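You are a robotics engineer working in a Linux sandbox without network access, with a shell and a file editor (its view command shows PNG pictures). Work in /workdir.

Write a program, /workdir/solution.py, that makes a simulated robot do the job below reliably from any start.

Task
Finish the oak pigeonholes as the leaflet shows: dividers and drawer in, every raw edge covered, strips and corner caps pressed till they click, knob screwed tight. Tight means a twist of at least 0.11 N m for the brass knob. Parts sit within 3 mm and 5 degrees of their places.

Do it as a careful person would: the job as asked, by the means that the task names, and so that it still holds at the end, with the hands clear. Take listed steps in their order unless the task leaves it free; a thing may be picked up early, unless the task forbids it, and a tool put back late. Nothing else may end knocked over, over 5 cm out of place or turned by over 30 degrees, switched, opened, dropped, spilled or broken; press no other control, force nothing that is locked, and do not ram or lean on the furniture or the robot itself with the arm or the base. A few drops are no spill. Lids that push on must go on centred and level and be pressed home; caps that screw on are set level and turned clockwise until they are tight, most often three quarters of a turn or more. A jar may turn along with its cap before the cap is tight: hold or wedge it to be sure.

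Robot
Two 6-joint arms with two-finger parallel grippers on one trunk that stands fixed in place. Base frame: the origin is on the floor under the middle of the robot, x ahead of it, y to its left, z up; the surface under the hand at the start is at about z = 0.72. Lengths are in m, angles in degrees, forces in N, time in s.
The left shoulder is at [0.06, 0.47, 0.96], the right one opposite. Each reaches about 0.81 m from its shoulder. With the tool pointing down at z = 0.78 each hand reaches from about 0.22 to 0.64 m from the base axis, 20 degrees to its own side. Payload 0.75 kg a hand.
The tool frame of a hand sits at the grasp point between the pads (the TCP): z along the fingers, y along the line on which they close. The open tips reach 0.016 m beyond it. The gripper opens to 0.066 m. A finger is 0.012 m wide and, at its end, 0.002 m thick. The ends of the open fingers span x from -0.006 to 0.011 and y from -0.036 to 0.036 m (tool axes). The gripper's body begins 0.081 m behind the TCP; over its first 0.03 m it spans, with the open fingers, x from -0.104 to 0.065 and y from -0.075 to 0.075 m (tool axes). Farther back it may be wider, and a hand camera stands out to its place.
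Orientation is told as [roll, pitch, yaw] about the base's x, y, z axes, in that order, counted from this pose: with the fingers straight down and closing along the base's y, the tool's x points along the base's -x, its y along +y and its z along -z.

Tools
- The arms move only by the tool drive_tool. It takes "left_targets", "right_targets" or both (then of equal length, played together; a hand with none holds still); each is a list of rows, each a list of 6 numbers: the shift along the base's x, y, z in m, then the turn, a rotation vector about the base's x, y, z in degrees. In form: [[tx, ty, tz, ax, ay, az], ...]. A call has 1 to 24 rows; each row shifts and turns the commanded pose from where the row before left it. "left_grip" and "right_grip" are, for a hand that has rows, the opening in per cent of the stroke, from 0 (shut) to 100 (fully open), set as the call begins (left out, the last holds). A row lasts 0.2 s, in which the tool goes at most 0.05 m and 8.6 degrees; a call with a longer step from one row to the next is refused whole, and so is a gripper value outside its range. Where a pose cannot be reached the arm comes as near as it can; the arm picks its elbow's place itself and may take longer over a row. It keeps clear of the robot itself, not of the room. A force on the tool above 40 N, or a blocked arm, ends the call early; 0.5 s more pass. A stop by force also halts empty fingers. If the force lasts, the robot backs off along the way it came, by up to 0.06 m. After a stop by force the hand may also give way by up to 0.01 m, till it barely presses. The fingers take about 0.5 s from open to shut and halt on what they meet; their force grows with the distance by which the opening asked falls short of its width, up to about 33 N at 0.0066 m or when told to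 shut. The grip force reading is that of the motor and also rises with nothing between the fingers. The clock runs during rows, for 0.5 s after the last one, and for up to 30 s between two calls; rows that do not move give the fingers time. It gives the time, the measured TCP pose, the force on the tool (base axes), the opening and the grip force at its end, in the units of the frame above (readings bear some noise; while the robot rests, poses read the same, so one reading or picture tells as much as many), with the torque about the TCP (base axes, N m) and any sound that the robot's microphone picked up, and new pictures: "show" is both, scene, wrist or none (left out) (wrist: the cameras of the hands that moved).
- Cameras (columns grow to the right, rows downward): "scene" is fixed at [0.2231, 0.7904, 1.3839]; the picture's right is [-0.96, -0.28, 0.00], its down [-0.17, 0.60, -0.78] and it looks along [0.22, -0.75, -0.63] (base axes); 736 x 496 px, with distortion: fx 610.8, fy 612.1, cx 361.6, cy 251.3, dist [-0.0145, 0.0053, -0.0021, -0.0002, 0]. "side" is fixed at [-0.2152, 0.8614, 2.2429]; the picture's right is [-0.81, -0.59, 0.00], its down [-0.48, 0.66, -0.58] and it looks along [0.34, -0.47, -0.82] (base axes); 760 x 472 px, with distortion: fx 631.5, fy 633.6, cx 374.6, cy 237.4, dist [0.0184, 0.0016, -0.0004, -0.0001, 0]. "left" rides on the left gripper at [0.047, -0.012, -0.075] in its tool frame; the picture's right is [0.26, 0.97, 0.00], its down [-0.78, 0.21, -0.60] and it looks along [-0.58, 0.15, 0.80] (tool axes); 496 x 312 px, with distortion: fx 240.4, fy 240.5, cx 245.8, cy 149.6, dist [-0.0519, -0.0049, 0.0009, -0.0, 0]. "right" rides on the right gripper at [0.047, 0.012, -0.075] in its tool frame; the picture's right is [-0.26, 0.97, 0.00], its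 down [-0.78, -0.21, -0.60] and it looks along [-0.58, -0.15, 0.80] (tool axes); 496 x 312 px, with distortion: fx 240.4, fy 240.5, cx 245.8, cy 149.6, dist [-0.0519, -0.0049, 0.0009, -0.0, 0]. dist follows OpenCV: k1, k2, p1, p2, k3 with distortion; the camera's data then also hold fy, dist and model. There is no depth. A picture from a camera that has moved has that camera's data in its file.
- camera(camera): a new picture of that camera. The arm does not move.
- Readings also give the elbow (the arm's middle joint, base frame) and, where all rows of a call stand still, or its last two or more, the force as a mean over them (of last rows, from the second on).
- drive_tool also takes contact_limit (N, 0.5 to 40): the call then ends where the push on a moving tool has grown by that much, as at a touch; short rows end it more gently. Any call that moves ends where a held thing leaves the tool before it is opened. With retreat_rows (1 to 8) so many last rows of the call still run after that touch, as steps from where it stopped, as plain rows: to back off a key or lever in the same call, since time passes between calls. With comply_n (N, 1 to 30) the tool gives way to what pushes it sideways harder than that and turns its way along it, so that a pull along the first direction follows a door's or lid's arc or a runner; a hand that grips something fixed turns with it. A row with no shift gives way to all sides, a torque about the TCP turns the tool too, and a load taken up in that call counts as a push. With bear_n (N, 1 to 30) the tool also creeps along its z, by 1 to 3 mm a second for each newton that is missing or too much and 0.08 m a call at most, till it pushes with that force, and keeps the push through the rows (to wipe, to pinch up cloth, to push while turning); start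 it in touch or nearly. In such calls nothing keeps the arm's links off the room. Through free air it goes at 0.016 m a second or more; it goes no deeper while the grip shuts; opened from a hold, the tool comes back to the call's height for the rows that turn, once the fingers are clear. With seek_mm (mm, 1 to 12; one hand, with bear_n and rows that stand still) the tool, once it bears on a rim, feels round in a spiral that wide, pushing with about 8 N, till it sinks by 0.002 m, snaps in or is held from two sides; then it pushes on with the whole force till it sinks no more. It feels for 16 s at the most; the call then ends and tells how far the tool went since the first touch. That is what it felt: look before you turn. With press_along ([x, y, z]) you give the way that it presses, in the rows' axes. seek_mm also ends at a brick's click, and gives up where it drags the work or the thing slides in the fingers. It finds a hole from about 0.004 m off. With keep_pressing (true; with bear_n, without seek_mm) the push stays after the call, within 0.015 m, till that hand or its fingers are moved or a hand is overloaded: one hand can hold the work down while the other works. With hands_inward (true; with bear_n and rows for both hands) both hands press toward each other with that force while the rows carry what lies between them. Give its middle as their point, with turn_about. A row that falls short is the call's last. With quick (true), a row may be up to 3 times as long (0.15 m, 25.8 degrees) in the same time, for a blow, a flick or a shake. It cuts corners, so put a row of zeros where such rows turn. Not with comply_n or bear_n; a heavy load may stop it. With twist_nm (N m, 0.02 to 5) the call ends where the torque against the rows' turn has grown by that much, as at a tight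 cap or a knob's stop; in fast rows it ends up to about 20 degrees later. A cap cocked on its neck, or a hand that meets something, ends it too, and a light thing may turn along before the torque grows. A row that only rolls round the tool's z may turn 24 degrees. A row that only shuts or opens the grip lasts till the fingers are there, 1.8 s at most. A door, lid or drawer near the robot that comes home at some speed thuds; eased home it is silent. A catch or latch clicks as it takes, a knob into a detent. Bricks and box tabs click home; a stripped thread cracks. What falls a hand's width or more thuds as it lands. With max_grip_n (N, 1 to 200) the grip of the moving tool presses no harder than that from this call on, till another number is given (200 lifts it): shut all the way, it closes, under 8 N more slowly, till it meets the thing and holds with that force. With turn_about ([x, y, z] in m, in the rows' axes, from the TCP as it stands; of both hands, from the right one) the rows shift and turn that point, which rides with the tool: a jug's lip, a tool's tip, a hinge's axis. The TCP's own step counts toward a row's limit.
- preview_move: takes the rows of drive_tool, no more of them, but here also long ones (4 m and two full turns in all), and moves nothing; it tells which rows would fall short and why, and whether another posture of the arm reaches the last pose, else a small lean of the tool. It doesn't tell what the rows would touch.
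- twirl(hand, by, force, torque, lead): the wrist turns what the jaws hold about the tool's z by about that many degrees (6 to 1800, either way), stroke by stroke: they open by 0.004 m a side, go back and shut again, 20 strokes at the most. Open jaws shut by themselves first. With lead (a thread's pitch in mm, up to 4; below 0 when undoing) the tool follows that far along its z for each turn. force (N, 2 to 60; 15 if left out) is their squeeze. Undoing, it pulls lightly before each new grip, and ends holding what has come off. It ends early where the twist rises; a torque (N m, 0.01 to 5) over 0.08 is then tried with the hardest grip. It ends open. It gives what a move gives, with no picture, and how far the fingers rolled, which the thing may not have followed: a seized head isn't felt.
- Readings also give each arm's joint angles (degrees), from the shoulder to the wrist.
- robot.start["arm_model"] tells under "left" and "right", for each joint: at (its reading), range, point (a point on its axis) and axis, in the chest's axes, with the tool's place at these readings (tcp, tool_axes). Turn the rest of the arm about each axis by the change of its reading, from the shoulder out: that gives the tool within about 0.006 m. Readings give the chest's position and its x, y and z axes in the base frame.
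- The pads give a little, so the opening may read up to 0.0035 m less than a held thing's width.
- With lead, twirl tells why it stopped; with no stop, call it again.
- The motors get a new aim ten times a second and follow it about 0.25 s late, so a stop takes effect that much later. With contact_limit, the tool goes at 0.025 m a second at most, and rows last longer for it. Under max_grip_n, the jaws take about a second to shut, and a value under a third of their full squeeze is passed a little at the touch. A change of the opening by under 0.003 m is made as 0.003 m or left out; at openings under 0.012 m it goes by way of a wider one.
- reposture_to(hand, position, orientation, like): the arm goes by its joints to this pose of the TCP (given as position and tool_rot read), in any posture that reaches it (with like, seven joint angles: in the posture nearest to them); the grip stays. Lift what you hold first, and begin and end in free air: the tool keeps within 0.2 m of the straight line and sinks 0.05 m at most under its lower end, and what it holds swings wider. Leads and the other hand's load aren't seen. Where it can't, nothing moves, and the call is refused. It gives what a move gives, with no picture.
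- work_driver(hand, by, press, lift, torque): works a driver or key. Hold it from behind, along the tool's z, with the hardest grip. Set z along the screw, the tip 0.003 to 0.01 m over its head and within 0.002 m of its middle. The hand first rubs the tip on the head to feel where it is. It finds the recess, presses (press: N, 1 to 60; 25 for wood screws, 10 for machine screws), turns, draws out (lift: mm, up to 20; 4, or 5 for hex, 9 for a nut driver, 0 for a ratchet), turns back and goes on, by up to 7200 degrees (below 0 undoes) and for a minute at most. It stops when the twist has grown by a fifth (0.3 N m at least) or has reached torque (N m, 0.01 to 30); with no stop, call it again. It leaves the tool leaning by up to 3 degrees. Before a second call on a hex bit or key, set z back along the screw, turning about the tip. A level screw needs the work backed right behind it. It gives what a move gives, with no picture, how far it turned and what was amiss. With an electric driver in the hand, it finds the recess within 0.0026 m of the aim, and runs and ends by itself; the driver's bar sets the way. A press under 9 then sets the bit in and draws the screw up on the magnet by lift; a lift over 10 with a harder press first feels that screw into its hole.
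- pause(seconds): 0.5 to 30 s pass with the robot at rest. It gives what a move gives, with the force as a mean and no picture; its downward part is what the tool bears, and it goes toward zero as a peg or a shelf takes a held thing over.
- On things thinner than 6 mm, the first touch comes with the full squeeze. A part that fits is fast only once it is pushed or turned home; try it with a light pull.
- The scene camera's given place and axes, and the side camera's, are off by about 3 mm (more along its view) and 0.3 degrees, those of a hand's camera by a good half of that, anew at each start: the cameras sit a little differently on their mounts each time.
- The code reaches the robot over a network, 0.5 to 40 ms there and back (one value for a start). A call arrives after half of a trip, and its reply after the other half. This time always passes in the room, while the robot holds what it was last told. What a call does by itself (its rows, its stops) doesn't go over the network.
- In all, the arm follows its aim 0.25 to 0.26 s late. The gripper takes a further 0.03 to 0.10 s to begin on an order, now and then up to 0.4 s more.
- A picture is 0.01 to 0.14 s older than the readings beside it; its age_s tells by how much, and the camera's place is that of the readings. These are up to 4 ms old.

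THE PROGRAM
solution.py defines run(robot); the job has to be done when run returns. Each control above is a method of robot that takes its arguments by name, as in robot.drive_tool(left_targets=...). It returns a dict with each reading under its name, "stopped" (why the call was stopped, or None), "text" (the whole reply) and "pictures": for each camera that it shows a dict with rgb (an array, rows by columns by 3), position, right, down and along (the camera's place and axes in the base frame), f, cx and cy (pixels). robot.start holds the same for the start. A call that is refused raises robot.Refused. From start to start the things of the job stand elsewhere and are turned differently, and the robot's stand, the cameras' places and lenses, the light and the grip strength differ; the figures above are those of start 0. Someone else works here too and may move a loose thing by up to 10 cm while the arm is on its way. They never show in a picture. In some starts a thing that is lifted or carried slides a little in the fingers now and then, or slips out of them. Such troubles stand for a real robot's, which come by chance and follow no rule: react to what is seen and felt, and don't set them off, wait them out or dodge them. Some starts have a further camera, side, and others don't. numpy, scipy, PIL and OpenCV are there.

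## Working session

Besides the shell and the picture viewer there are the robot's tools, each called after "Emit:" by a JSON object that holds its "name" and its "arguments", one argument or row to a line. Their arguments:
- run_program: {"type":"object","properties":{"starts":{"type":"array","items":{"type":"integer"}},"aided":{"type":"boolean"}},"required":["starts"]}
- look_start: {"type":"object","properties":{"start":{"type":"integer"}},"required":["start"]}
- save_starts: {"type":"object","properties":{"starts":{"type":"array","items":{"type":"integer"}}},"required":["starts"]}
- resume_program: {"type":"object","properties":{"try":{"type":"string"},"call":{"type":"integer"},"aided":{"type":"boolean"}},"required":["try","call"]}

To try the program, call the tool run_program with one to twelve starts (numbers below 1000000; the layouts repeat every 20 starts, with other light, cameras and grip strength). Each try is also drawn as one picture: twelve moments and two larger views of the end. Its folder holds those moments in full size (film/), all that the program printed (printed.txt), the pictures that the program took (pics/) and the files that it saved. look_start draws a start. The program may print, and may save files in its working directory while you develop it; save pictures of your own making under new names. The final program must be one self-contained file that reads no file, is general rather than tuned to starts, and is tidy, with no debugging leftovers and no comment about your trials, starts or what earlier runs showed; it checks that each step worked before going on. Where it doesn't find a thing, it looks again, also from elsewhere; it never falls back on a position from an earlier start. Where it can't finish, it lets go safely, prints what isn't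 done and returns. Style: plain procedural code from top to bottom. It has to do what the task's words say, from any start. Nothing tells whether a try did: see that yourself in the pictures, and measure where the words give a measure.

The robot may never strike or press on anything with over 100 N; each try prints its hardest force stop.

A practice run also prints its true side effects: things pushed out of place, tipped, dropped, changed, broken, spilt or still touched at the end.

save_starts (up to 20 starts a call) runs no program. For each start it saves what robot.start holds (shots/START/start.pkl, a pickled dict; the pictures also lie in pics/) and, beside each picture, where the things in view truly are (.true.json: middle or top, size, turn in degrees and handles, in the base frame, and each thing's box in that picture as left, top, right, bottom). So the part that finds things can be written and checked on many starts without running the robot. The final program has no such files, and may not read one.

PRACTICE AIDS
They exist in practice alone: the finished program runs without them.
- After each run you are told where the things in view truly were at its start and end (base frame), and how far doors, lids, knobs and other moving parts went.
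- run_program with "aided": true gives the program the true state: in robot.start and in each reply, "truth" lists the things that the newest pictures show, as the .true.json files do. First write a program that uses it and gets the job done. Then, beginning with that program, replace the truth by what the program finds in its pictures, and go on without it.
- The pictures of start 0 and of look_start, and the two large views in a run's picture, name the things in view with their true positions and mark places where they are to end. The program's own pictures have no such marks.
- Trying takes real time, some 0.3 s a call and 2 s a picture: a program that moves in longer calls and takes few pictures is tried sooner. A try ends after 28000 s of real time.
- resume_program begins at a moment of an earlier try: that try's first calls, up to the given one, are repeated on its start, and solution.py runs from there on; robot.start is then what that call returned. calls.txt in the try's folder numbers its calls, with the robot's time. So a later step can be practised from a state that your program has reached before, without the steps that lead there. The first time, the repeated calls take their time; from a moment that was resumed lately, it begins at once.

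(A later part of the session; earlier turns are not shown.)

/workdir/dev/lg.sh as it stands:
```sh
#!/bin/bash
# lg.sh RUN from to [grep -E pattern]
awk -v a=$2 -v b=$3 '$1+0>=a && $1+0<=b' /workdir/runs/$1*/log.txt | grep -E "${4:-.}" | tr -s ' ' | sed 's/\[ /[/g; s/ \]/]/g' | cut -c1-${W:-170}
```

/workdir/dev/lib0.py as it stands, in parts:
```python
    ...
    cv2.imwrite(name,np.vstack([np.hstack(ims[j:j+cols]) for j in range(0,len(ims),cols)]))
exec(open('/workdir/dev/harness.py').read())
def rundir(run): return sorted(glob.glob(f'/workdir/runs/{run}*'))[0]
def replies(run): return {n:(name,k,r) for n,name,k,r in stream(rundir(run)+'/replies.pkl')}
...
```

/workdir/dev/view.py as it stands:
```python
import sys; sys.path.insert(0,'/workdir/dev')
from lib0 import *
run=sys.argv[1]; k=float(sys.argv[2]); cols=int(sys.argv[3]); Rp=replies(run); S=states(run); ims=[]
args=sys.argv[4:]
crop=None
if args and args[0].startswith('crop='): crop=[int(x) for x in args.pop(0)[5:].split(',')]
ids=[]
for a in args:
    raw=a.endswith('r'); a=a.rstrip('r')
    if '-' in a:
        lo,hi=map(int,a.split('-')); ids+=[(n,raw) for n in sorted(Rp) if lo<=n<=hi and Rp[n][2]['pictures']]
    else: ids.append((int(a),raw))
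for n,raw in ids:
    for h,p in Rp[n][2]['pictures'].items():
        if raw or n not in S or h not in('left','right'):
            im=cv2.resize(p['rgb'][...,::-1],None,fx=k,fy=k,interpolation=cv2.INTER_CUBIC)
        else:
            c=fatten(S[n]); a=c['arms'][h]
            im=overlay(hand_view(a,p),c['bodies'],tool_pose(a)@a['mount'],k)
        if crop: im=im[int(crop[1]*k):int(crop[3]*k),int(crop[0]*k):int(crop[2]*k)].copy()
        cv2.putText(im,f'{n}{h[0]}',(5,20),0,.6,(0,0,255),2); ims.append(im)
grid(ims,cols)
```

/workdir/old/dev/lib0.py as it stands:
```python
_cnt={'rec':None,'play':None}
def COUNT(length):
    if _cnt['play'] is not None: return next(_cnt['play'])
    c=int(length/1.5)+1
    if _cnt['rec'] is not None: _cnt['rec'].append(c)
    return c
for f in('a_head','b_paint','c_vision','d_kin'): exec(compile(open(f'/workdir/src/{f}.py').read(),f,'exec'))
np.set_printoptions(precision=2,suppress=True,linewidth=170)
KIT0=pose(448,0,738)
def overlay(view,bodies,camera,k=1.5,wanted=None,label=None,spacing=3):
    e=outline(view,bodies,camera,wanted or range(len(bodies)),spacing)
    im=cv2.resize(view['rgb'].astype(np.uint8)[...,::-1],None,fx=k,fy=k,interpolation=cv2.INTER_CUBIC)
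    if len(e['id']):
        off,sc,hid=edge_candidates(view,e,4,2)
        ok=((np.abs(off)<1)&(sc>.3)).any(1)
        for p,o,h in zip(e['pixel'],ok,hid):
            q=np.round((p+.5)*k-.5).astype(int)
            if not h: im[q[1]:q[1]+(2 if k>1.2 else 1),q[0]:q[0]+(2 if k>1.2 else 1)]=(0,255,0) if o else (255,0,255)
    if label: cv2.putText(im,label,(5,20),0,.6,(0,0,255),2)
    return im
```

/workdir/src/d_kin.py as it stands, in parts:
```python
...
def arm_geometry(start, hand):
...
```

```bash
cd /workdir; for r in 017_start1 017_start6 017_start7 018_start9 018_start10 018_start11 018_start12 018_start13; do echo "== $r"; awk '/PLAN/{p=($0 ~ /upright/ && $0 ~ /True/); if(p) print $1,$2,$3,$4,$5,$6,$7,$8,$9,$10} /entered/{e=1} /CHECK/{e=0} p&&e&&/guide/{print}' runs/$r/log.txt | tr -s ' ' | sed 's/\[ /[/g; s/ \]/]/g' | awk '{ if ($0 ~ /guide/) {n++; if ($0 ~ /-(1[0-9]|2[0-9]|3[0-5])\.[0-9]*\] \[/) print} else print}' | cut -c1-110; done
```

```text
== 017_start1
14 PLAN left upright ('left', 36, 0, 20, 0, 0,
== 017_start6
10 PLAN left upright ('left', 36, 0, 20, 0, 0,
60 PLAN right upright ('right', 36, 180, 10, 0, 180,
== 017_start7
10 PLAN left upright ('left', 36, 0, 20, 0, 0,
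== 018_start9
10 PLAN left upright ('left', 36, 0, 20, 0, 0,
32 guide [0.5 0.5 -21.82] [-1.24 0.28 -16.54 -0.38 -0.12 -0.07] [-4.6, 3.6, 5.7]
33 guide [1.5 1.5 -23.34] [-1.24 0.19 -16.74 -0.39 -0.12 -0.07] [-1.1, -0.1, 8.9]
34 guide [-1. -1. -23.54] [-0.62 -1.31 -17.48 -0.02 0.3 -0.04] [-7.6, 6.4, 8.3]
35 guide [1.5 -1.5 -23.98] [-0.58 -1.77 -17.86 -0.1 -0.2 0.03] [-1.2, 0.3, 9.5]
36 guide [-1.5 1.5 -24.52] [-0.68 -1.26 -17.93 -0.48 -0.22 0.] [-1.5, -2.1, 13.5]
37 guide [2.5 2.5 -24.56] [-0.92 0.55 -25.83 -0.69 0.18 0.05] [8.3, -10.4, -2.3]
38 guide [0.5 0.5 -32.52] [-0.54 -0.56 -32.75 -0.22 0.1 -0.08] [-4.8, 5.6, -0.5]
62 PLAN right upright ('right', 36, 180, 10, 0, 180,
== 018_start10
10 PLAN left upright ('left', 36, 0, 20, 0, 0,
32 guide [0.5 0.5 -22.22] [-1.52 -0.83 -16.89 -0.08 -0.46 0.11] [-1.5, 0.3, 8.5]
33 guide [1.5 1.5 -23.1] [-1.58 -0.89 -17.39 -0.28 -0.55 0.03] [-0.8, -2.0, 11.6]
34 guide [-1. -1. -23.46] [-1.33 -1.42 -17.59 0.3 -0.29 0.16] [-9.8, 10.7, 8.7]
35 guide [1.5 -1.5 -24.1] [-1.37 -1.11 -17.77 -0.19 -0.56 0.06] [-0.3, -0.3, 13.9]
36 guide [-1.5 1.5 -23.83] [-0.26 -0.1 -28.11 -0.35 0.17 0.07] [-3.4, 2.2, 1.0]
37 guide [0.5 0.5 -34.82] [-0.26 -0.02 -35.16 -0.19 -0.03 0.18] [1.9, -2.1, 0.5]
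60 PLAN right upright ('right', 29, 180, 10, 0, 180,
82 guide [0.5 0.5 -21.97] [0.26 0.5 -23.22 -0.11 0.03 0.11] [0.5, 1.4, 1.3]
83 guide [0.5 0.5 -30.17] [-0.27 0.57 -31.4 -0.2 -0.17 0.04] [0.4, 0.7, -0.1]
== 018_start11
10 PLAN left upright ('left', 36, 0, 20, 0, 0,
32 guide [0.5 0.5 -22.03] [-1.56 -0.34 -16.71 -0.21 -0.3 -0.03] [-0.9, 0.6, 8.3]
33 guide [1.5 1.5 -23.2] [-1.5 -0.44 -17.1 -0.21 -0.4 -0.03] [-2.1, -0.1, 10.4]
34 guide [-1. -1. -23.42] [-1.53 -1.31 -17.34 0.06 -0.19 -0.03] [-6.6, 7.3, 8.3]
35 guide [1.5 -1.5 -24.03] [-1.47 -1.41 -17.53 0.07 -0.28 -0.03] [-2.3, 0.9, 11.5]
36 guide [-1.5 1.5 -24.05] [-0.61 -0.49 -28.24 -0.34 0.09 -0.26] [0.9, -2.9, 2.2]
60 PLAN right upright ('right', 36, 180, 10, 0, 180,
82 guide [0.5 0.5 -22.45] [0.95 0.61 -16.99 -0.34 0.35 -0.16] [-4.8, -5.3, 7.6]
83 guide [1.5 1.5 -23.41] [0.95 0.5 -17.19 -0.34 0.35 -0.16] [-0.4, -1.6, 8.3]
84 guide [-1. -1. -23.61] [0.43 0.15 -27.41 0.17 0.06 0.01] [-5.0, -7.1, -1.2]
85 guide [0.5 0.5 -34.31] [-0.05 -0.03 -34.73 -0.14 0.13 0.03] [1.2, 0.1, 0.2]
== 018_start12
10 PLAN left upright ('left', 36, 0, 20, 0, 0,
32 guide [0.5 0.5 -20.09] [-0.4 -0.56 -21.14 0.04 0.28 -0.16] [0.4, 0.7, 0.0]
33 guide [0.5 0.5 -27.67] [-0.34 -0.12 -27.84 0.03 0.18 -0.21] [0.9, -1.3, 0.1]
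34 guide [0.5 0.5 -34.53] [-0.38 -0.27 -34.76 0.02 0.1 -0.06] [1.5, -1.1, 1.1]
58 PLAN right upright ('right', 36, 180, 10, 0, 180,
81 guide [0.5 0.5 -21.88] [0.89 0.94 -16.53 -0.17 -0.1 -0.29] [-4.2, -2.8, 8.1]
82 guide [1.5 1.5 -23.36] [0.78 0.08 -17.76 -0.17 0.21 -0.11] [-1.3, -0.1, 13.3]
83 guide [-1. -1. -24.41] [0.51 -0.66 -17.84 0.12 -0.09 -0.03] [-10.6, -10.9, 9.2]
84 guide [1.5 -1.5 -24.69] [0.51 -0.86 -18.14 0.12 -0.09 -0.03] [-1.4, -2.2, 12.4]
85 guide [-1.5 1.5 -24.99] [0.54 -0.81 -18.34 0.02 0.01 -0.02] [-3.0, -0.7, 14.9]
86 guide [2.5 2.5 -25.32] [0.98 0.84 -29.41 -0.16 -0.07 -0.17] [10.4, 9.8, -3.7]
== 018_start13
10 PLAN left upright ('left', 36, 0, 20, 0, 0,
32 guide [0.5 0.5 -21.61] [-1.11 -0.34 -16.76 -0.07 -0.24 -0.05] [-0.1, -2.2, 7.9]
33 guide [1.5 1.5 -23.35] [-1.04 0.25 -21.63 -0.36 -0.42 -0.31] [2.4, -1.2, 1.7]
34 guide [0.5 0.5 -27.93] [-0.44 -0.31 -27.61 -0.08 -0.12 -0.22] [-3.2, 5.1, -1.0]
35 guide [0.5 0.5 -34.41] [-0.38 0.11 -32.32 -0.28 -0.1 -0.22] [1.6, -0.3, 0.5]
60 PLAN right upright ('right', 36, 180, 10, 0, 180,
83 guide [0.5 0.5 -22.76] [-0.09 0.68 -25.29 -0.25 -0.37 0.15] [0.5, 0.3, -0.4]
84 guide [0.5 0.5 -31.67] [-0.52 0.34 -34.4 -0.26 -0.37 -0.] [2.1, 0.2, 1.3]
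```

```bash
cd /workdir; grep -n "can't take\|out of reach" runs/018_*/log.txt | cut -c1-330 | head; grep -n "PLAN far strip" runs/018_*/log.txt
```

```text
runs/018_start10/log.txt:578:412 *** drive_tool ["right hand out of reach, approached as far as the arm can: row 12 (row 12: the arm can't take that pose from this posture; short by 0.006 m and 2.0 degrees)"]
runs/018_start10/log.txt:583:414 *** drive_tool ["right hand out of reach, approached as far as the arm can: row 2 (row 2: the arm can't take that pose from this posture; short by 0.011 m and 4.0 degrees)"]
runs/018_start10/log.txt:587:416 *** drive_tool ["right hand out of reach, approached as far as the arm can: row 4 (row 4: the arm can't take that pose from this posture; short by 0.003 m and 2.0 degrees)"]
runs/018_start10/log.txt:589:417 *** drive_tool ["right hand out of reach, approached as far as the arm can: row 4 (row 4: the arm can't take that pose from this posture; short by 0.007 m and 2.0 degrees)"]
runs/018_start11/log.txt:509:360 *** drive_tool ["right hand out of reach, approached as far as the arm can: row 12 (row 12: the arm can't take that pose from this posture; short by 0.014 m and 6.0 degrees)"]
runs/018_start10/log.txt:563:401 PLAN far strip ('right', 7, 0, 40, -32, 0, [300, 565]) True
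runs/018_start11/log.txt:495:350 PLAN far strip ('right', 7, 0, 40, -48, 0, [296, 566]) True
```

```bash
cd /workdir; W=180 dev/lg.sh 018_start11 350 385; cat > tmp/a.py <<'E'
import sys; sys.path.insert(0,'/workdir/dev')
from lib0 import *
R=replies('018_start11')
for n in range(351,366):
    name,k,r=R[n]; print(n,len(k.get('right_targets',[])),np.array(r['right_joint angles']),r['clock'])
g=arm_geometry(pickle.load(open('/workdir/shots/0/start.pkl','rb')),'right'); print(g['range'])
E
python3 tmp/a.py
```

```text
350 hand left [0.09 0.44 -0.02 -0.04 0. 0.01] 619 646 
350 see near left cap [-0.66 -0.17 -0.8 0.01 0.01 -0.03] 19 27
350 == CHECK near left cap clock 584.6 real 1000 cpu 59
350 PLAN far strip ('right', 7, 0, 40, -48, 0, [296, 566]) True
351 move left [-0.32 -0.63 -0.94 -0.05 -0.15 -0.1]
352 move right [-0.21 0.49 1.55 0.38 -0.05 -0.26]
353 hand right [-0.33 -0.38 0.16 -0.06 -0.11 0.09] 599 658 
353 see far strip [-0.01 0.07 0. -0. -0. -0.09] 28 49
353 see drawer [0. 0. 0. 0. 0. 0.] 0 0
354 move right [0. 0.06 0.39 -0.17 0.13 -0.04]
355 hand right [0.72 0.4 -0.03 0.11 -0.12 -0.18] 437 519 
355 see far strip [0.02 0.09 0.02 -0. -0.01 0.05] 47 55
355 see drawer [0. 0. 0. 0. 0. 0.] 0 0
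356 move right [0.39 0.13 -0.35 -0.29 -0.08 0.27]
357 hand right [0.16 -0.08 0.34 0.05 -0.04 -0.] 244 365 
358 grip far strip 14.7 [1.5 0.3 -0.44 -0.22 -0.03 0.11]
359 move right [0.03 -0.9 -1.03 -0.07 0.1 -0.43]
360 *** drive_tool ["right hand out of reach, approached as far as the arm can: row 12 (row 12: the arm can't take that pose from this posture; short by 0.014 m and 6.0 degrees)"]
360 move right [-75.79 -91.76 -0.09 7.05 7.83 -43.06]
361 hand right [0.08 0.8 0.72 -0.06 -0.26 -0.08] 502 527 
361 held [0.61 -0.17 0.45 -0.6 -1.65 -0.62] 42 81 | far [1.3 -0.56 1.05 -0.07 -0.5 -0.35] 42 77 
362 move right [2.26 -1.21 -3.61 -0.55 0.63 0.28]
363 hand right [0.05 -0.44 0.88 -0.13 0.22 0.15] 293 314 
363 held [0.5 0.16 0.37 -1.38 0.09 -0.82] 61 85 | far [0.54 -0.01 0.84 -0.11 2.77 0.08] 53 73 
364 move right [2.64 -0.74 -0.13 -0.36 0.12 -0.36]
365 guide [-2.2 -1.5 -1.5 1. 1.] [1.52 1.61 2.25 -19.87 -1.83 -0.54] [2.1, -0.2, 3.0]
366 guide [1.2 -1.5 -1.5 1. 1.] [-1.37 1.01 1.74 -19.99 -1.87 -0.45] [7.1, 6.1, -2.3]
367 guide [1.2 -1.5 -2. 0. 1.] [-1.53 1.81 -0.91 -19.94 -0.41 -0.21] [-3.9, -3.1, 4.9]
368 guide [0.8 0.8 -2.5 0. 1.] [-1.44 4.23 -1.76 -20.75 -0.15 0.52] [7.9, 3.6, -0.7]
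369 guide [0. 0.2 -4.9] [-0.36 1.04 -0.62 -0.34 0.04 0.37] [-10.4, -6.8, 6.4]
369 level far strip 0.54 of 4.9
370 guide [0. 0. 15.] [0.1 0.34 15.41 0.22 0.05 0.06] [-1.3, -0.1, -2.0]
371 move right [0.57 0.19 0.61 0.19 0.36 0.11]
372 hand right [0.25 -0.34 0.41 -0.09 0.17 0.12] 290 301 
372 held [0.56 0. 0.41 -1.33 -0.33 -0.27] 64 86 | far [0.3 -0.06 0.89 -1.1 -0.26 -0.43] 64 85 
373 move right [0.04 -0.54 -0.02 -0.01 -0.11 -0.24]
374 guide [-3.4 -2.1 -1.5 1. 1.] [2.04 4.04 0.97 -20.07 -1.59 -0.2] [-0.8, -1.8, 3.0]
375 guide [1.2 -2.1 -1.5 1. 1.] [-1.33 3.43 0.37 -19.93 -1.45 -0.05] [7.0, 5.1, -2.1]
376 guide [1.2 -2.1 -2. 0. 1.] [-1.41 4.14 -2.88 -20.08 0.12 0.39] [-5.7, -3.3, 2.4]
377 guide [0.8 0.8 -2.5 0. 1.] [-1.47 4.36 -3.88 -20.69 0.22 0.51] [11.1, 4.2, -3.1]
378 guide [0. 0.2 -4.9] [-1.51 -0.16 -5.79 -0.51 0.47 0.15] [-8.1, -4.3, 3.4]
378 level far strip 4.78 of 4.9
379 hand right [-0.21 0.26 0.29 -0.02 0.03 -0.02] 246 269 
379 held [-0.05 -0.06 -0.04 0.2 -0.1 0.1] 39 61 | far [-0.07 -0.1 0.07 -0.49 -2.11 -0.66] 45 80 
379 entered far strip 3.65 of 5.4
380 guide [0. 0. -6.] [-0.65 -0.25 -6.82 -0.74 0.85 0.23] [-5.7, -2.0, 12.2]
381 guide [0. 0. -6.] [-0.86 -0.02 -7.04 -0.88 0.85 0.5] [3.1, 3.9, 18.5]
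382 guide [0. 0. -6.] [-0.94 0.06 -7.36 -1.04 1.15 0.56] [2.0, 2.9, 23.3]
383 guide [0. 0. -6.] [-0.99 0.09 -7.69 -1.28 1.34 0.67] [-1.0, 2.1, 29.7]
384 *** drive_tool ['stops so far: 1, the hardest at 43 N', 'stopped in row 2 (right hand): the force on the tool passed its limit at 43 N (the readings are from after the stop); t
384 FAILED Traceback (most recent call last):
384 == CHECK failed clock 643.5 real 1114 cpu 64
351 0 [ 20.5  -2.2   0.  110.9   3.3  71.8  19.3] 589.5
352 9 [ 44.5   7.1   0.  132.2 -67.6  29.5 104.6] 591.9
353 1 [ 44.5   7.1   0.  132.3 -67.6  29.5 104.6] 592.7
354 7 [ 44.6  22.5   0.  133.2 -97.7  28.4 138.2] 595.0
355 1 [ 44.6  22.7   0.  133.2 -98.1  28.7 138.6] 595.8
356 4 [  44.5   27.     0.   133.  -106.4   29.7  147.4] 597.7
357 1 [  44.5   27.1    0.   133.  -106.4   29.7  147.4] 598.5
358 1 [  44.4   27.1    0.   132.9 -106.3   29.7  147.4] 599.9
359 5 [ 44.4  23.2   0.  133.2 -99.3  28.8 139.9] 601.4
360 20 [ 36.   16.5   0.  114.7 -22.1   3.3  10.1] 604.6
361 1 [ 36.   16.5   0.  114.7 -21.7   3.3   9.7] 605.4
362 12 [ 30.8  41.6   0.   73.8  47.8  35.9 -97.2] 609.0
363 1 [ 30.8  41.7   0.   73.7  47.7  36.1 -97.1] 609.8
364 3 [  30.6   41.6    0.    76.5   54.1   32.6 -103.2] 611.5
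365 6 [  30.6   42.7    0.    77.    57.    31.7 -106.3] 613.3
[[-175.  175.]
 [-104.   70.]
 [   2.  178.]
 [-175.  175.]
 [-105.  126.]
 [-175.  175.]]
```

```bash
cd /workdir; for r in runs/017_* runs/018_*; do awk -v r=$(basename $r) '/PLAN/{p=$3" "$4" "$5} /SLID/{print r, p, $0}' $r/log.txt; done | tr -s ' ' | sed 's/\[ /[/g; s/ \]/]/g' | cut -c1-190; W=150 dev/lg.sh 018_start12 268 300
```

```text
017_start6 middle divider ('left', 105 held [0.06 -0.11 0.4 -0.66 -0.59 0.94] 52 122 | far [1.41 0.08 5.67 0.22 -0.44 0.07] 94 118 SLID
017_start6 middle divider ('left', 118 held [-0.48 -0.15 0.04 0.75 2.11 -0.42] 52 117 | far [0.39 0.04 -0.39 0.28 6.86 -0.47] 82 114 SLID
017_start6 middle divider ('left', 137 held [0.1 0.04 0.05 -1.1 0.39 0.75] 42 121 | far [0.6 -0.02 -0.75 -0.25 11.11 0.29] 76 93 SLID
017_start6 left divider ('left', 230 held [0.34 -0.03 0.39 0.63 1.26 0.57] 65 120 | far [-0.19 0.02 -0.19 0.17 5.47 0.02] 95 124 SLID
018_start10 near right cap 318 held [1.06 -0.08 0.29 -0.17 -0.57 0.1] 13 29 | far [-0.42 0.03 4.69 0.01 -1.06 0.03] 21 29 SLID
018_start10 near right cap 325 held [0.67 -0.03 0.31 0.11 -0.03 -0.11] 10 32 | far [-1.11 0.05 3.67 0.08 -2.06 -0.07] 21 32 SLID
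018_start10 far left cap 365 held [0.23 0.18 0.13 0.14 0.07 0.06] 22 31 | far [-1.88 0.36 3.72 0.12 -2.09 0.37] 29 31 SLID
018_start10 near left cap 395 held [0.15 0.01 0.19 0.04 0.02 -0.06] 14 31 | far [-1.9 0.02 3.73 -0.02 -1.78 0.13] 23 31 SLID
018_start11 right upright ('right', 71 held [0.58 0. 0.58 1.44 -0.28 -0.21] 71 229 | far [1.31 -0.04 5.53 0.04 -0.43 0.06] 162 249 SLID
018_start11 left divider ('left', 193 held [-0.07 -0.13 0.56 0.08 1.47 0.96] 92 127 | far [0.68 0.23 2.76 0.18 2.79 0.24] 103 126 SLID
018_start11 near left cap 339 held [-0.45 0.02 0.05 -0.28 0.01 0.21] 14 30 | far [-1.94 -0. 2.94 -0.04 1.38 -0.03] 20 28 SLID
018_start12 far right cap 247 held [0.44 0.01 0.22 0.14 -0.14 -0.11] 10 31 | far [-1.11 0. 2.82 0. -0.24 0.03] 16 31 SLID
018_start13 right upright ('right', 72 held [-0.28 -0.04 0.77 0.73 -3.25 -0.71] 111 261 | far [1.6 -0.1 4.7 -0.17 0.18 0.06] 175 262 SLID
018_start13 near right cap 287 held [0.44 -0. 0.32 -0.01 -0.13 -0.] 13 31 | far [-1.38 0.03 3.43 0.01 -0.97 0.07] 19 33 SLID
268 guide [0. 0.2 -5.] [-1.49 0.41 -4.16 -0.01 0.33 0.11] [0.5, -2.5, 1.0]
268 level far right cap 4.16 of 5
269 guide [0.25 0.25 -7.5] [-1.31 0.37 -4.86 -0.08 0.43 -0.14] [2.5, -1.3, 2.5]
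270 guide [0.75 0.75 -7.5] [-1.65 0.35 -5.83 -0.24 0.43 -0.03] [4.5, 1.5, 3.0]
271 hand right [0.26 -0.22 0.52 -0.08 -0.06 -0.11] 252 297 
271 held [-0.6 -0. -0.25 -0.08 1.28 0.08] 21 26 | far [0.57 -0. -2.36 -0. 3. -0.01] 22 26 
271 entered far right cap 6.26 of 7
272 guide [0. 0. -8.] [-2.21 0.34 -7.98 -0.15 0.24 -0.07] [6.1, 1.5, 8.8]
273 guide [0. 0. -8.] [-2.22 0.47 -8.06 -0.39 0.14 0.01] [8.6, 2.7, 12.6]
274 guide [0. 0. -8.] [-2.31 0.48 -8.16 -0.46 0.14 -0.13] [10.2, 3.5, 18.7]
275 guide [0. 0. -8.] [-2.41 0.69 -8.16 -0.54 0.13 -0.27] [8.2, 3.7, 23.7]
276 guide [0. 0. -8.] [-2.49 0.75 -8.27 -0.7 0.03 -0.34] [9.7, 4.7, 30.3]
277 guide [0. 0. -8.] [-2.19 0.29 -7.67 -0.16 0.15 0.14] [5.3, 4.1, -0.2]
278 guide [0. 0. 15.] [-0.02 2.51 13.42 0.18 -0.05 -0.43] [0.2, -0.3, -4.4]
279 move right [-1.2 0.3 -0.23 -0.25 -0.03 -0.34]
280 hand right [0.02 0.05 -0.36 0.02 0.03 0.01] 112 129 
280 held [-0.54 -0. -0.24 -0.14 1.32 0.13] 26 26 | far [0.25 -0.02 -1.72 -0.05 2.77 0.06] 26 26 
281 move right [-1.37 1.97 0.08 0.11 0.19 0.09]
282 guide [-1.2 -2. -1.5 1. 1.] [-0.1 2.84 -1.6 -20.17 0.13 0.46] [0.0, 1.2, 3.5]
283 guide [-1.2 0.8 -2.5 0. 1.] [-1.7 5.69 -3.28 -20.36 0.06 0.56] [1.6, 3.0, 2.4]
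284 guide [0. 0.2 -5.] [-1.57 0.84 -2.27 -0.09 0.51 0.58] [-3.5, -3.5, 4.2]
284 level far right cap 2.27 of 5
285 guide [0.25 0.25 -7.5] [-1.91 0.66 -4.75 -0.24 0.51 0.49] [3.3, 2.7, 2.8]
286 guide [0.25 0.25 -7.5] [-1.72 0.37 -5.35 -0.24 0.51 0.48] [4.1, 0.8, 3.0]
287 guide [0.75 0.75 -7.5] [-1.71 0.68 -6.6 -0.47 0.62 0.55] [8.3, 3.2, 2.1]
288 hand right [0.27 -0.3 0.36 -0.07 -0.05 -0.06] 252 294 
288 held [-0.55 -0. -0.25 -0.08 1.22 0.07] 21 26 | far [0.73 -0.02 -2.54 -0.04 3.06 0.04] 22 28 
288 entered far right cap 7.07 of 7
289 guide [0. 0. -8.] [-2.08 0.75 -8.19 -0.61 0.35 0.28] [7.7, 6.0, 7.4]
290 guide [0. 0. -8.] [-2.19 0.84 -8.28 -0.61 0.35 0.38] [10.4, 7.4, 12.8]
291 guide [0. 0. -8.] [-2.16 0.92 -8.29 -0.61 0.25 0.38] [8.7, 4.9, 16.5]
292 guide [0. 0. -8.] [-2.36 1.02 -8.39 -0.77 0.24 0.2] [8.3, 5.7, 23.2]
293 guide [0. 0. -8.] [-2.43 1.19 -8.49 -1. 0.13 -0.01] [7.0, 3.0, 29.1]
294 guide [0. 0. -8.] [-2.18 0.63 -7.92 -0.31 0.14 0.46] [2.4, 1.2, 0.1]
295 guide [0. 0. 15.] [-0.73 2.8 14.87 0.03 -0.16 -0.09] [-1.0, 0.1, -4.1]
296 move right [0.39 -2.02 0.17 0.04 -0.31 -0.04]
297 hand right [0.4 -0. -0.25 0.02 0.03 0.01] 108 108 
297 held [-0.51 -0. -0.21 -0.16 1.29 0.15] 26 26 | far [0.18 -0.01 -1.48 -0.09 2.68 0.16] 26 26 
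298 move right [0.37 -0.74 0.04 0.15 -0.09 -0.2]
299 guide [0.8 -0.6 -1.5 1. 1.] [0.74 5.81 -1.52 -19.83 -0.04 -0.08] [-0.5, -1.3, 4.1]
300 guide [0.8 0.8 -2.5 0. 1.] [0.66 5.77 -1.66 -20.05 0.07 0.31] [2.2, 2.6, 5.9]
```

View /workdir/start0/pics/000_side.png

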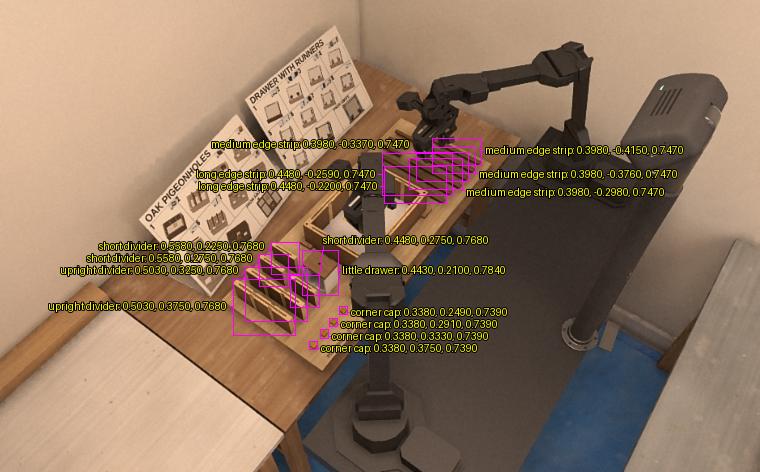

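```bash
cd /workdir; python3 dev/view.py 018_start10 4 3 crop=170,110,330,230 311r 318r 365r 311 318 365 && cp tmp/m.png tmp/m1.png; python3 dev/view.py 018_start12 4 3 crop=170,110,330,230 271r 280r 257r 271 280 257; W=150 dev/lg.sh 018_start12 240 266
```

```text
240 hand left [0.42 -0.51 -0.12 -0. -0.15 -0.02] 567 578 
240 held [-0.25 0.03 0.05 0.06 0.92 -0.06] 29 31 | far [-0.43 0.18 0.72 0.04 2.17 0.13] 30 32 
241 move left [-2.19 -0.81 0.82 -0.02 0.22 0.11]
242 hand left [0.34 -0.18 0.05 -0.03 -0.06 0.02] 557 575 
242 held [-0.27 0.01 0.04 0.03 0.65 -0.04] 26 31 | far [-0.72 0.18 1.57 -0.03 2.47 0.29] 28 32 
243 move left [-0.17 -1.08 -0.4 -0.18 0.02 0.12]
244 guide [0. -1.4 -1.5 1. 1.] [-0.16 -5.55 -2.56 20.07 -0.34 0.23] [-0.1, -2.0, 2.4]
245 guide [0. 0.8 -2.5 0. 1.] [-0.19 -5.6 -2.91 20.25 -0.23 0.31] [1.9, 0.6, 4.3]
246 guide [0. 0.2 -5.] [0.48 -0.27 -7.22 0.25 0.08 -0.28] [-3.5, 4.1, 0.4]
246 level far right cap 7.22 of 5
247 hand left [-0.03 -0.21 0.04 -0.04 0.02 0.02] 480 493 
247 held [0.44 0.01 0.22 0.14 -0.14 -0.11] 10 31 | far [-1.11 0. 2.82 0. -0.24 0.03] 16 31 SLID
247 entered far right cap 10.14 of 7
249 move left [0.36 -0.12 -1.36 0.05 -0.07 -0.23]
250 hand left [0.11 0.14 -0.35 0.02 0. -0.04] 705 746 
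250 see far right cap [-0.7 -0.09 -1.5 -0.02 0.01 0.03] 17 35
250 == CHECK staged far right cap clock 417.5 real 711 cpu 51
250 PLAN far right cap ('right', 8, 180, 35, 0, 180, [562, 491]) True
251 move left [0.71 -0.05 -0.17 0.42 0.09 0.16]
252 move right [-2.35 -2.01 -0.23 -0.22 -0. 0.11]
253 hand right [-0.23 0.27 -0.44 -0.03 0.09 -0.1] 302 359 
253 see far right cap [0.76 2.57 -0.1 -0.07 -0.01 0.37] 28 28
253 see drawer [-0.06 -1.2 -0.25 0.07 -0.01 0.46] 97 104
254 move right [-0.16 0.7 -0.1 -0.31 0.17 0.08]
255 hand right [-0.21 -0.05 -0.02 0. -0.01 -0.] 320 380 
255 see far right cap [0.06 0.65 -0.11 -0.08 -0. -0.06] 29 31
255 see drawer [-0.03 0.13 -0.18 0.02 -0.06 -0.06] 69 76
256 move right [1.16 0.53 -0.05 0.34 0.1 -0.39]
257 hand right [-0.07 -0.37 0.27 -0.06 0.05 0.05] 360 433 
258 move right [0.46 -0.12 -0.72 0.02 0.04 0.1]
259 grip far right cap 14.5 [0.06 -0.11 -0.61 0.03 0.04 0.19]
260 move right [0.15 0.61 0.13 0. -0.15 0.1]
261 move right [1.53 -1.49 0.55 -0.22 0.1 0.08]
262 hand right [-0.01 -0.09 -0.31 -0.01 -0.01 0.01] 29 29 BAD
262 hand right [0.38 0.18 -0.84 -0.01 -0.16 0.04] 143 169 
262 held [-0.58 -0. -0.24 -0.15 1.4 0.14] 26 26 | far [0.14 -0. -1.59 -0.03 2.84 0.07] 25 25 
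263 move right [1.75 -0.21 1.28 0.33 0.24 0.]
264 hand right [-0.14 -0.09 -0.33 0.03 0.04 -0.] 94 100 
264 held [-0.59 -0. -0.24 -0.11 1.36 0.1] 26 26 | far [0.02 -0. -1.38 0.02 2.72 -0.03] 26 26 
265 move right [-0.43 0.46 0.72 -0.16 -0.31 0.01]
266 guide [0. -1.4 -1.5 1. 1.] [2.33 4.67 -1.39 -20.03 0.09 0.09] [-3.8, -1.6, 5.0]
```

View /workdir/tmp/m1.png

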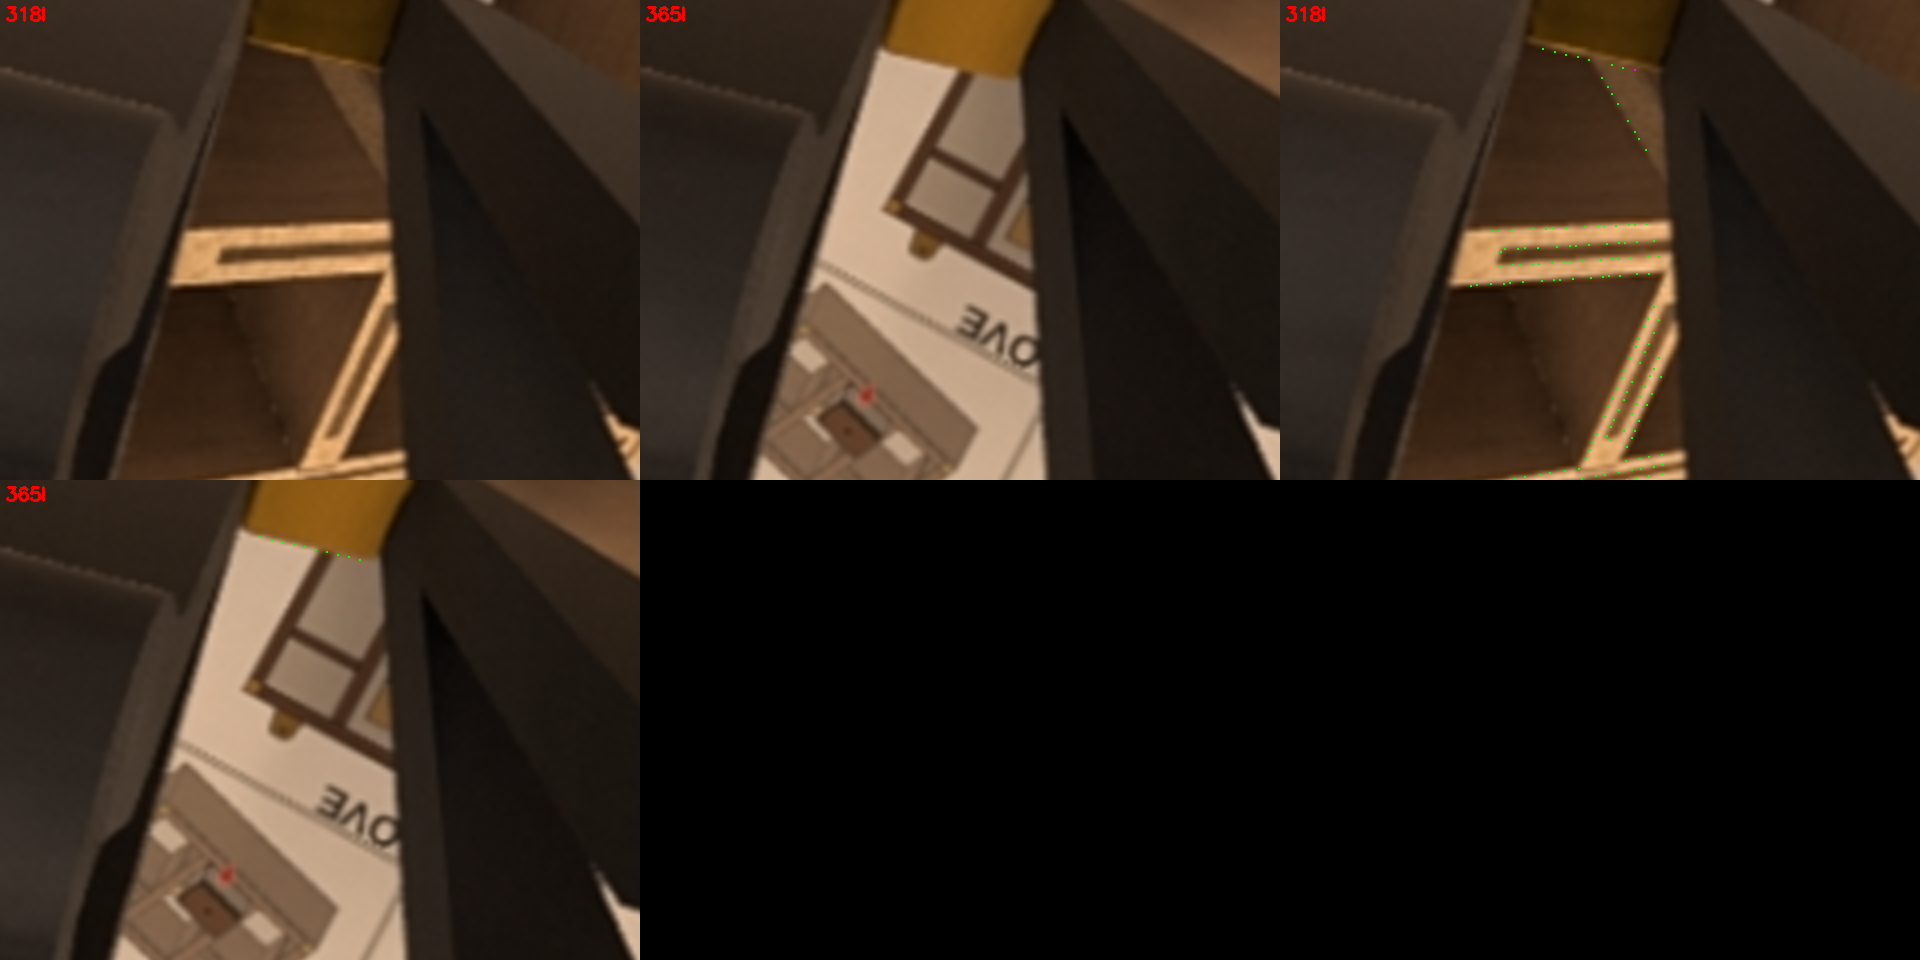

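```bash
cd /workdir; python3 dev/view.py 018_start12 4 3 crop=190,45,320,135 242r 247r 255r 242 247 255 257r 262r 271r 257 262 271
```

```text
(no output)
```

View /workdir/tmp/m.png

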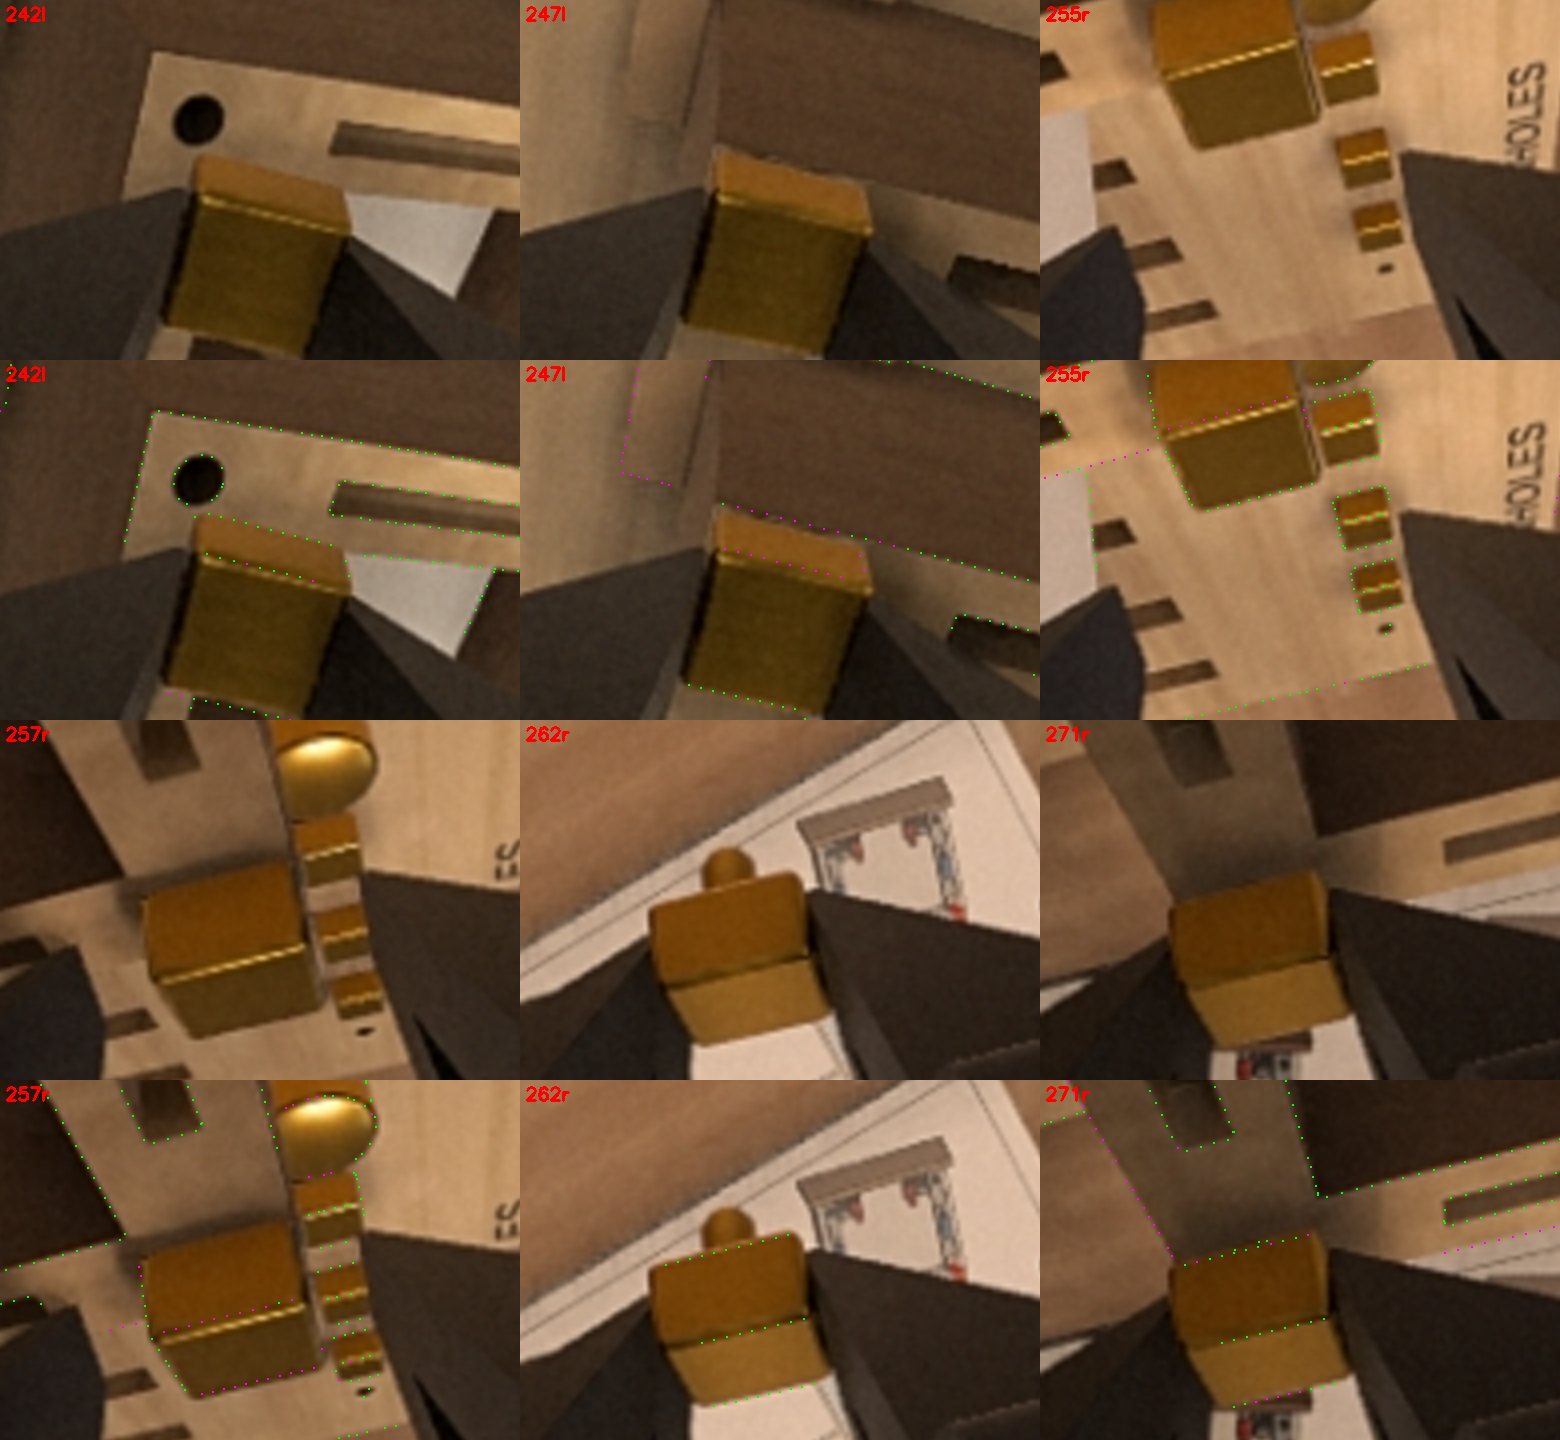

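```bash
cd /workdir; python3 dev/view.py 018_start11 2 2 crop=60,0,460,260 353 355 357 363 379r 379
```

```text
(no output)
```

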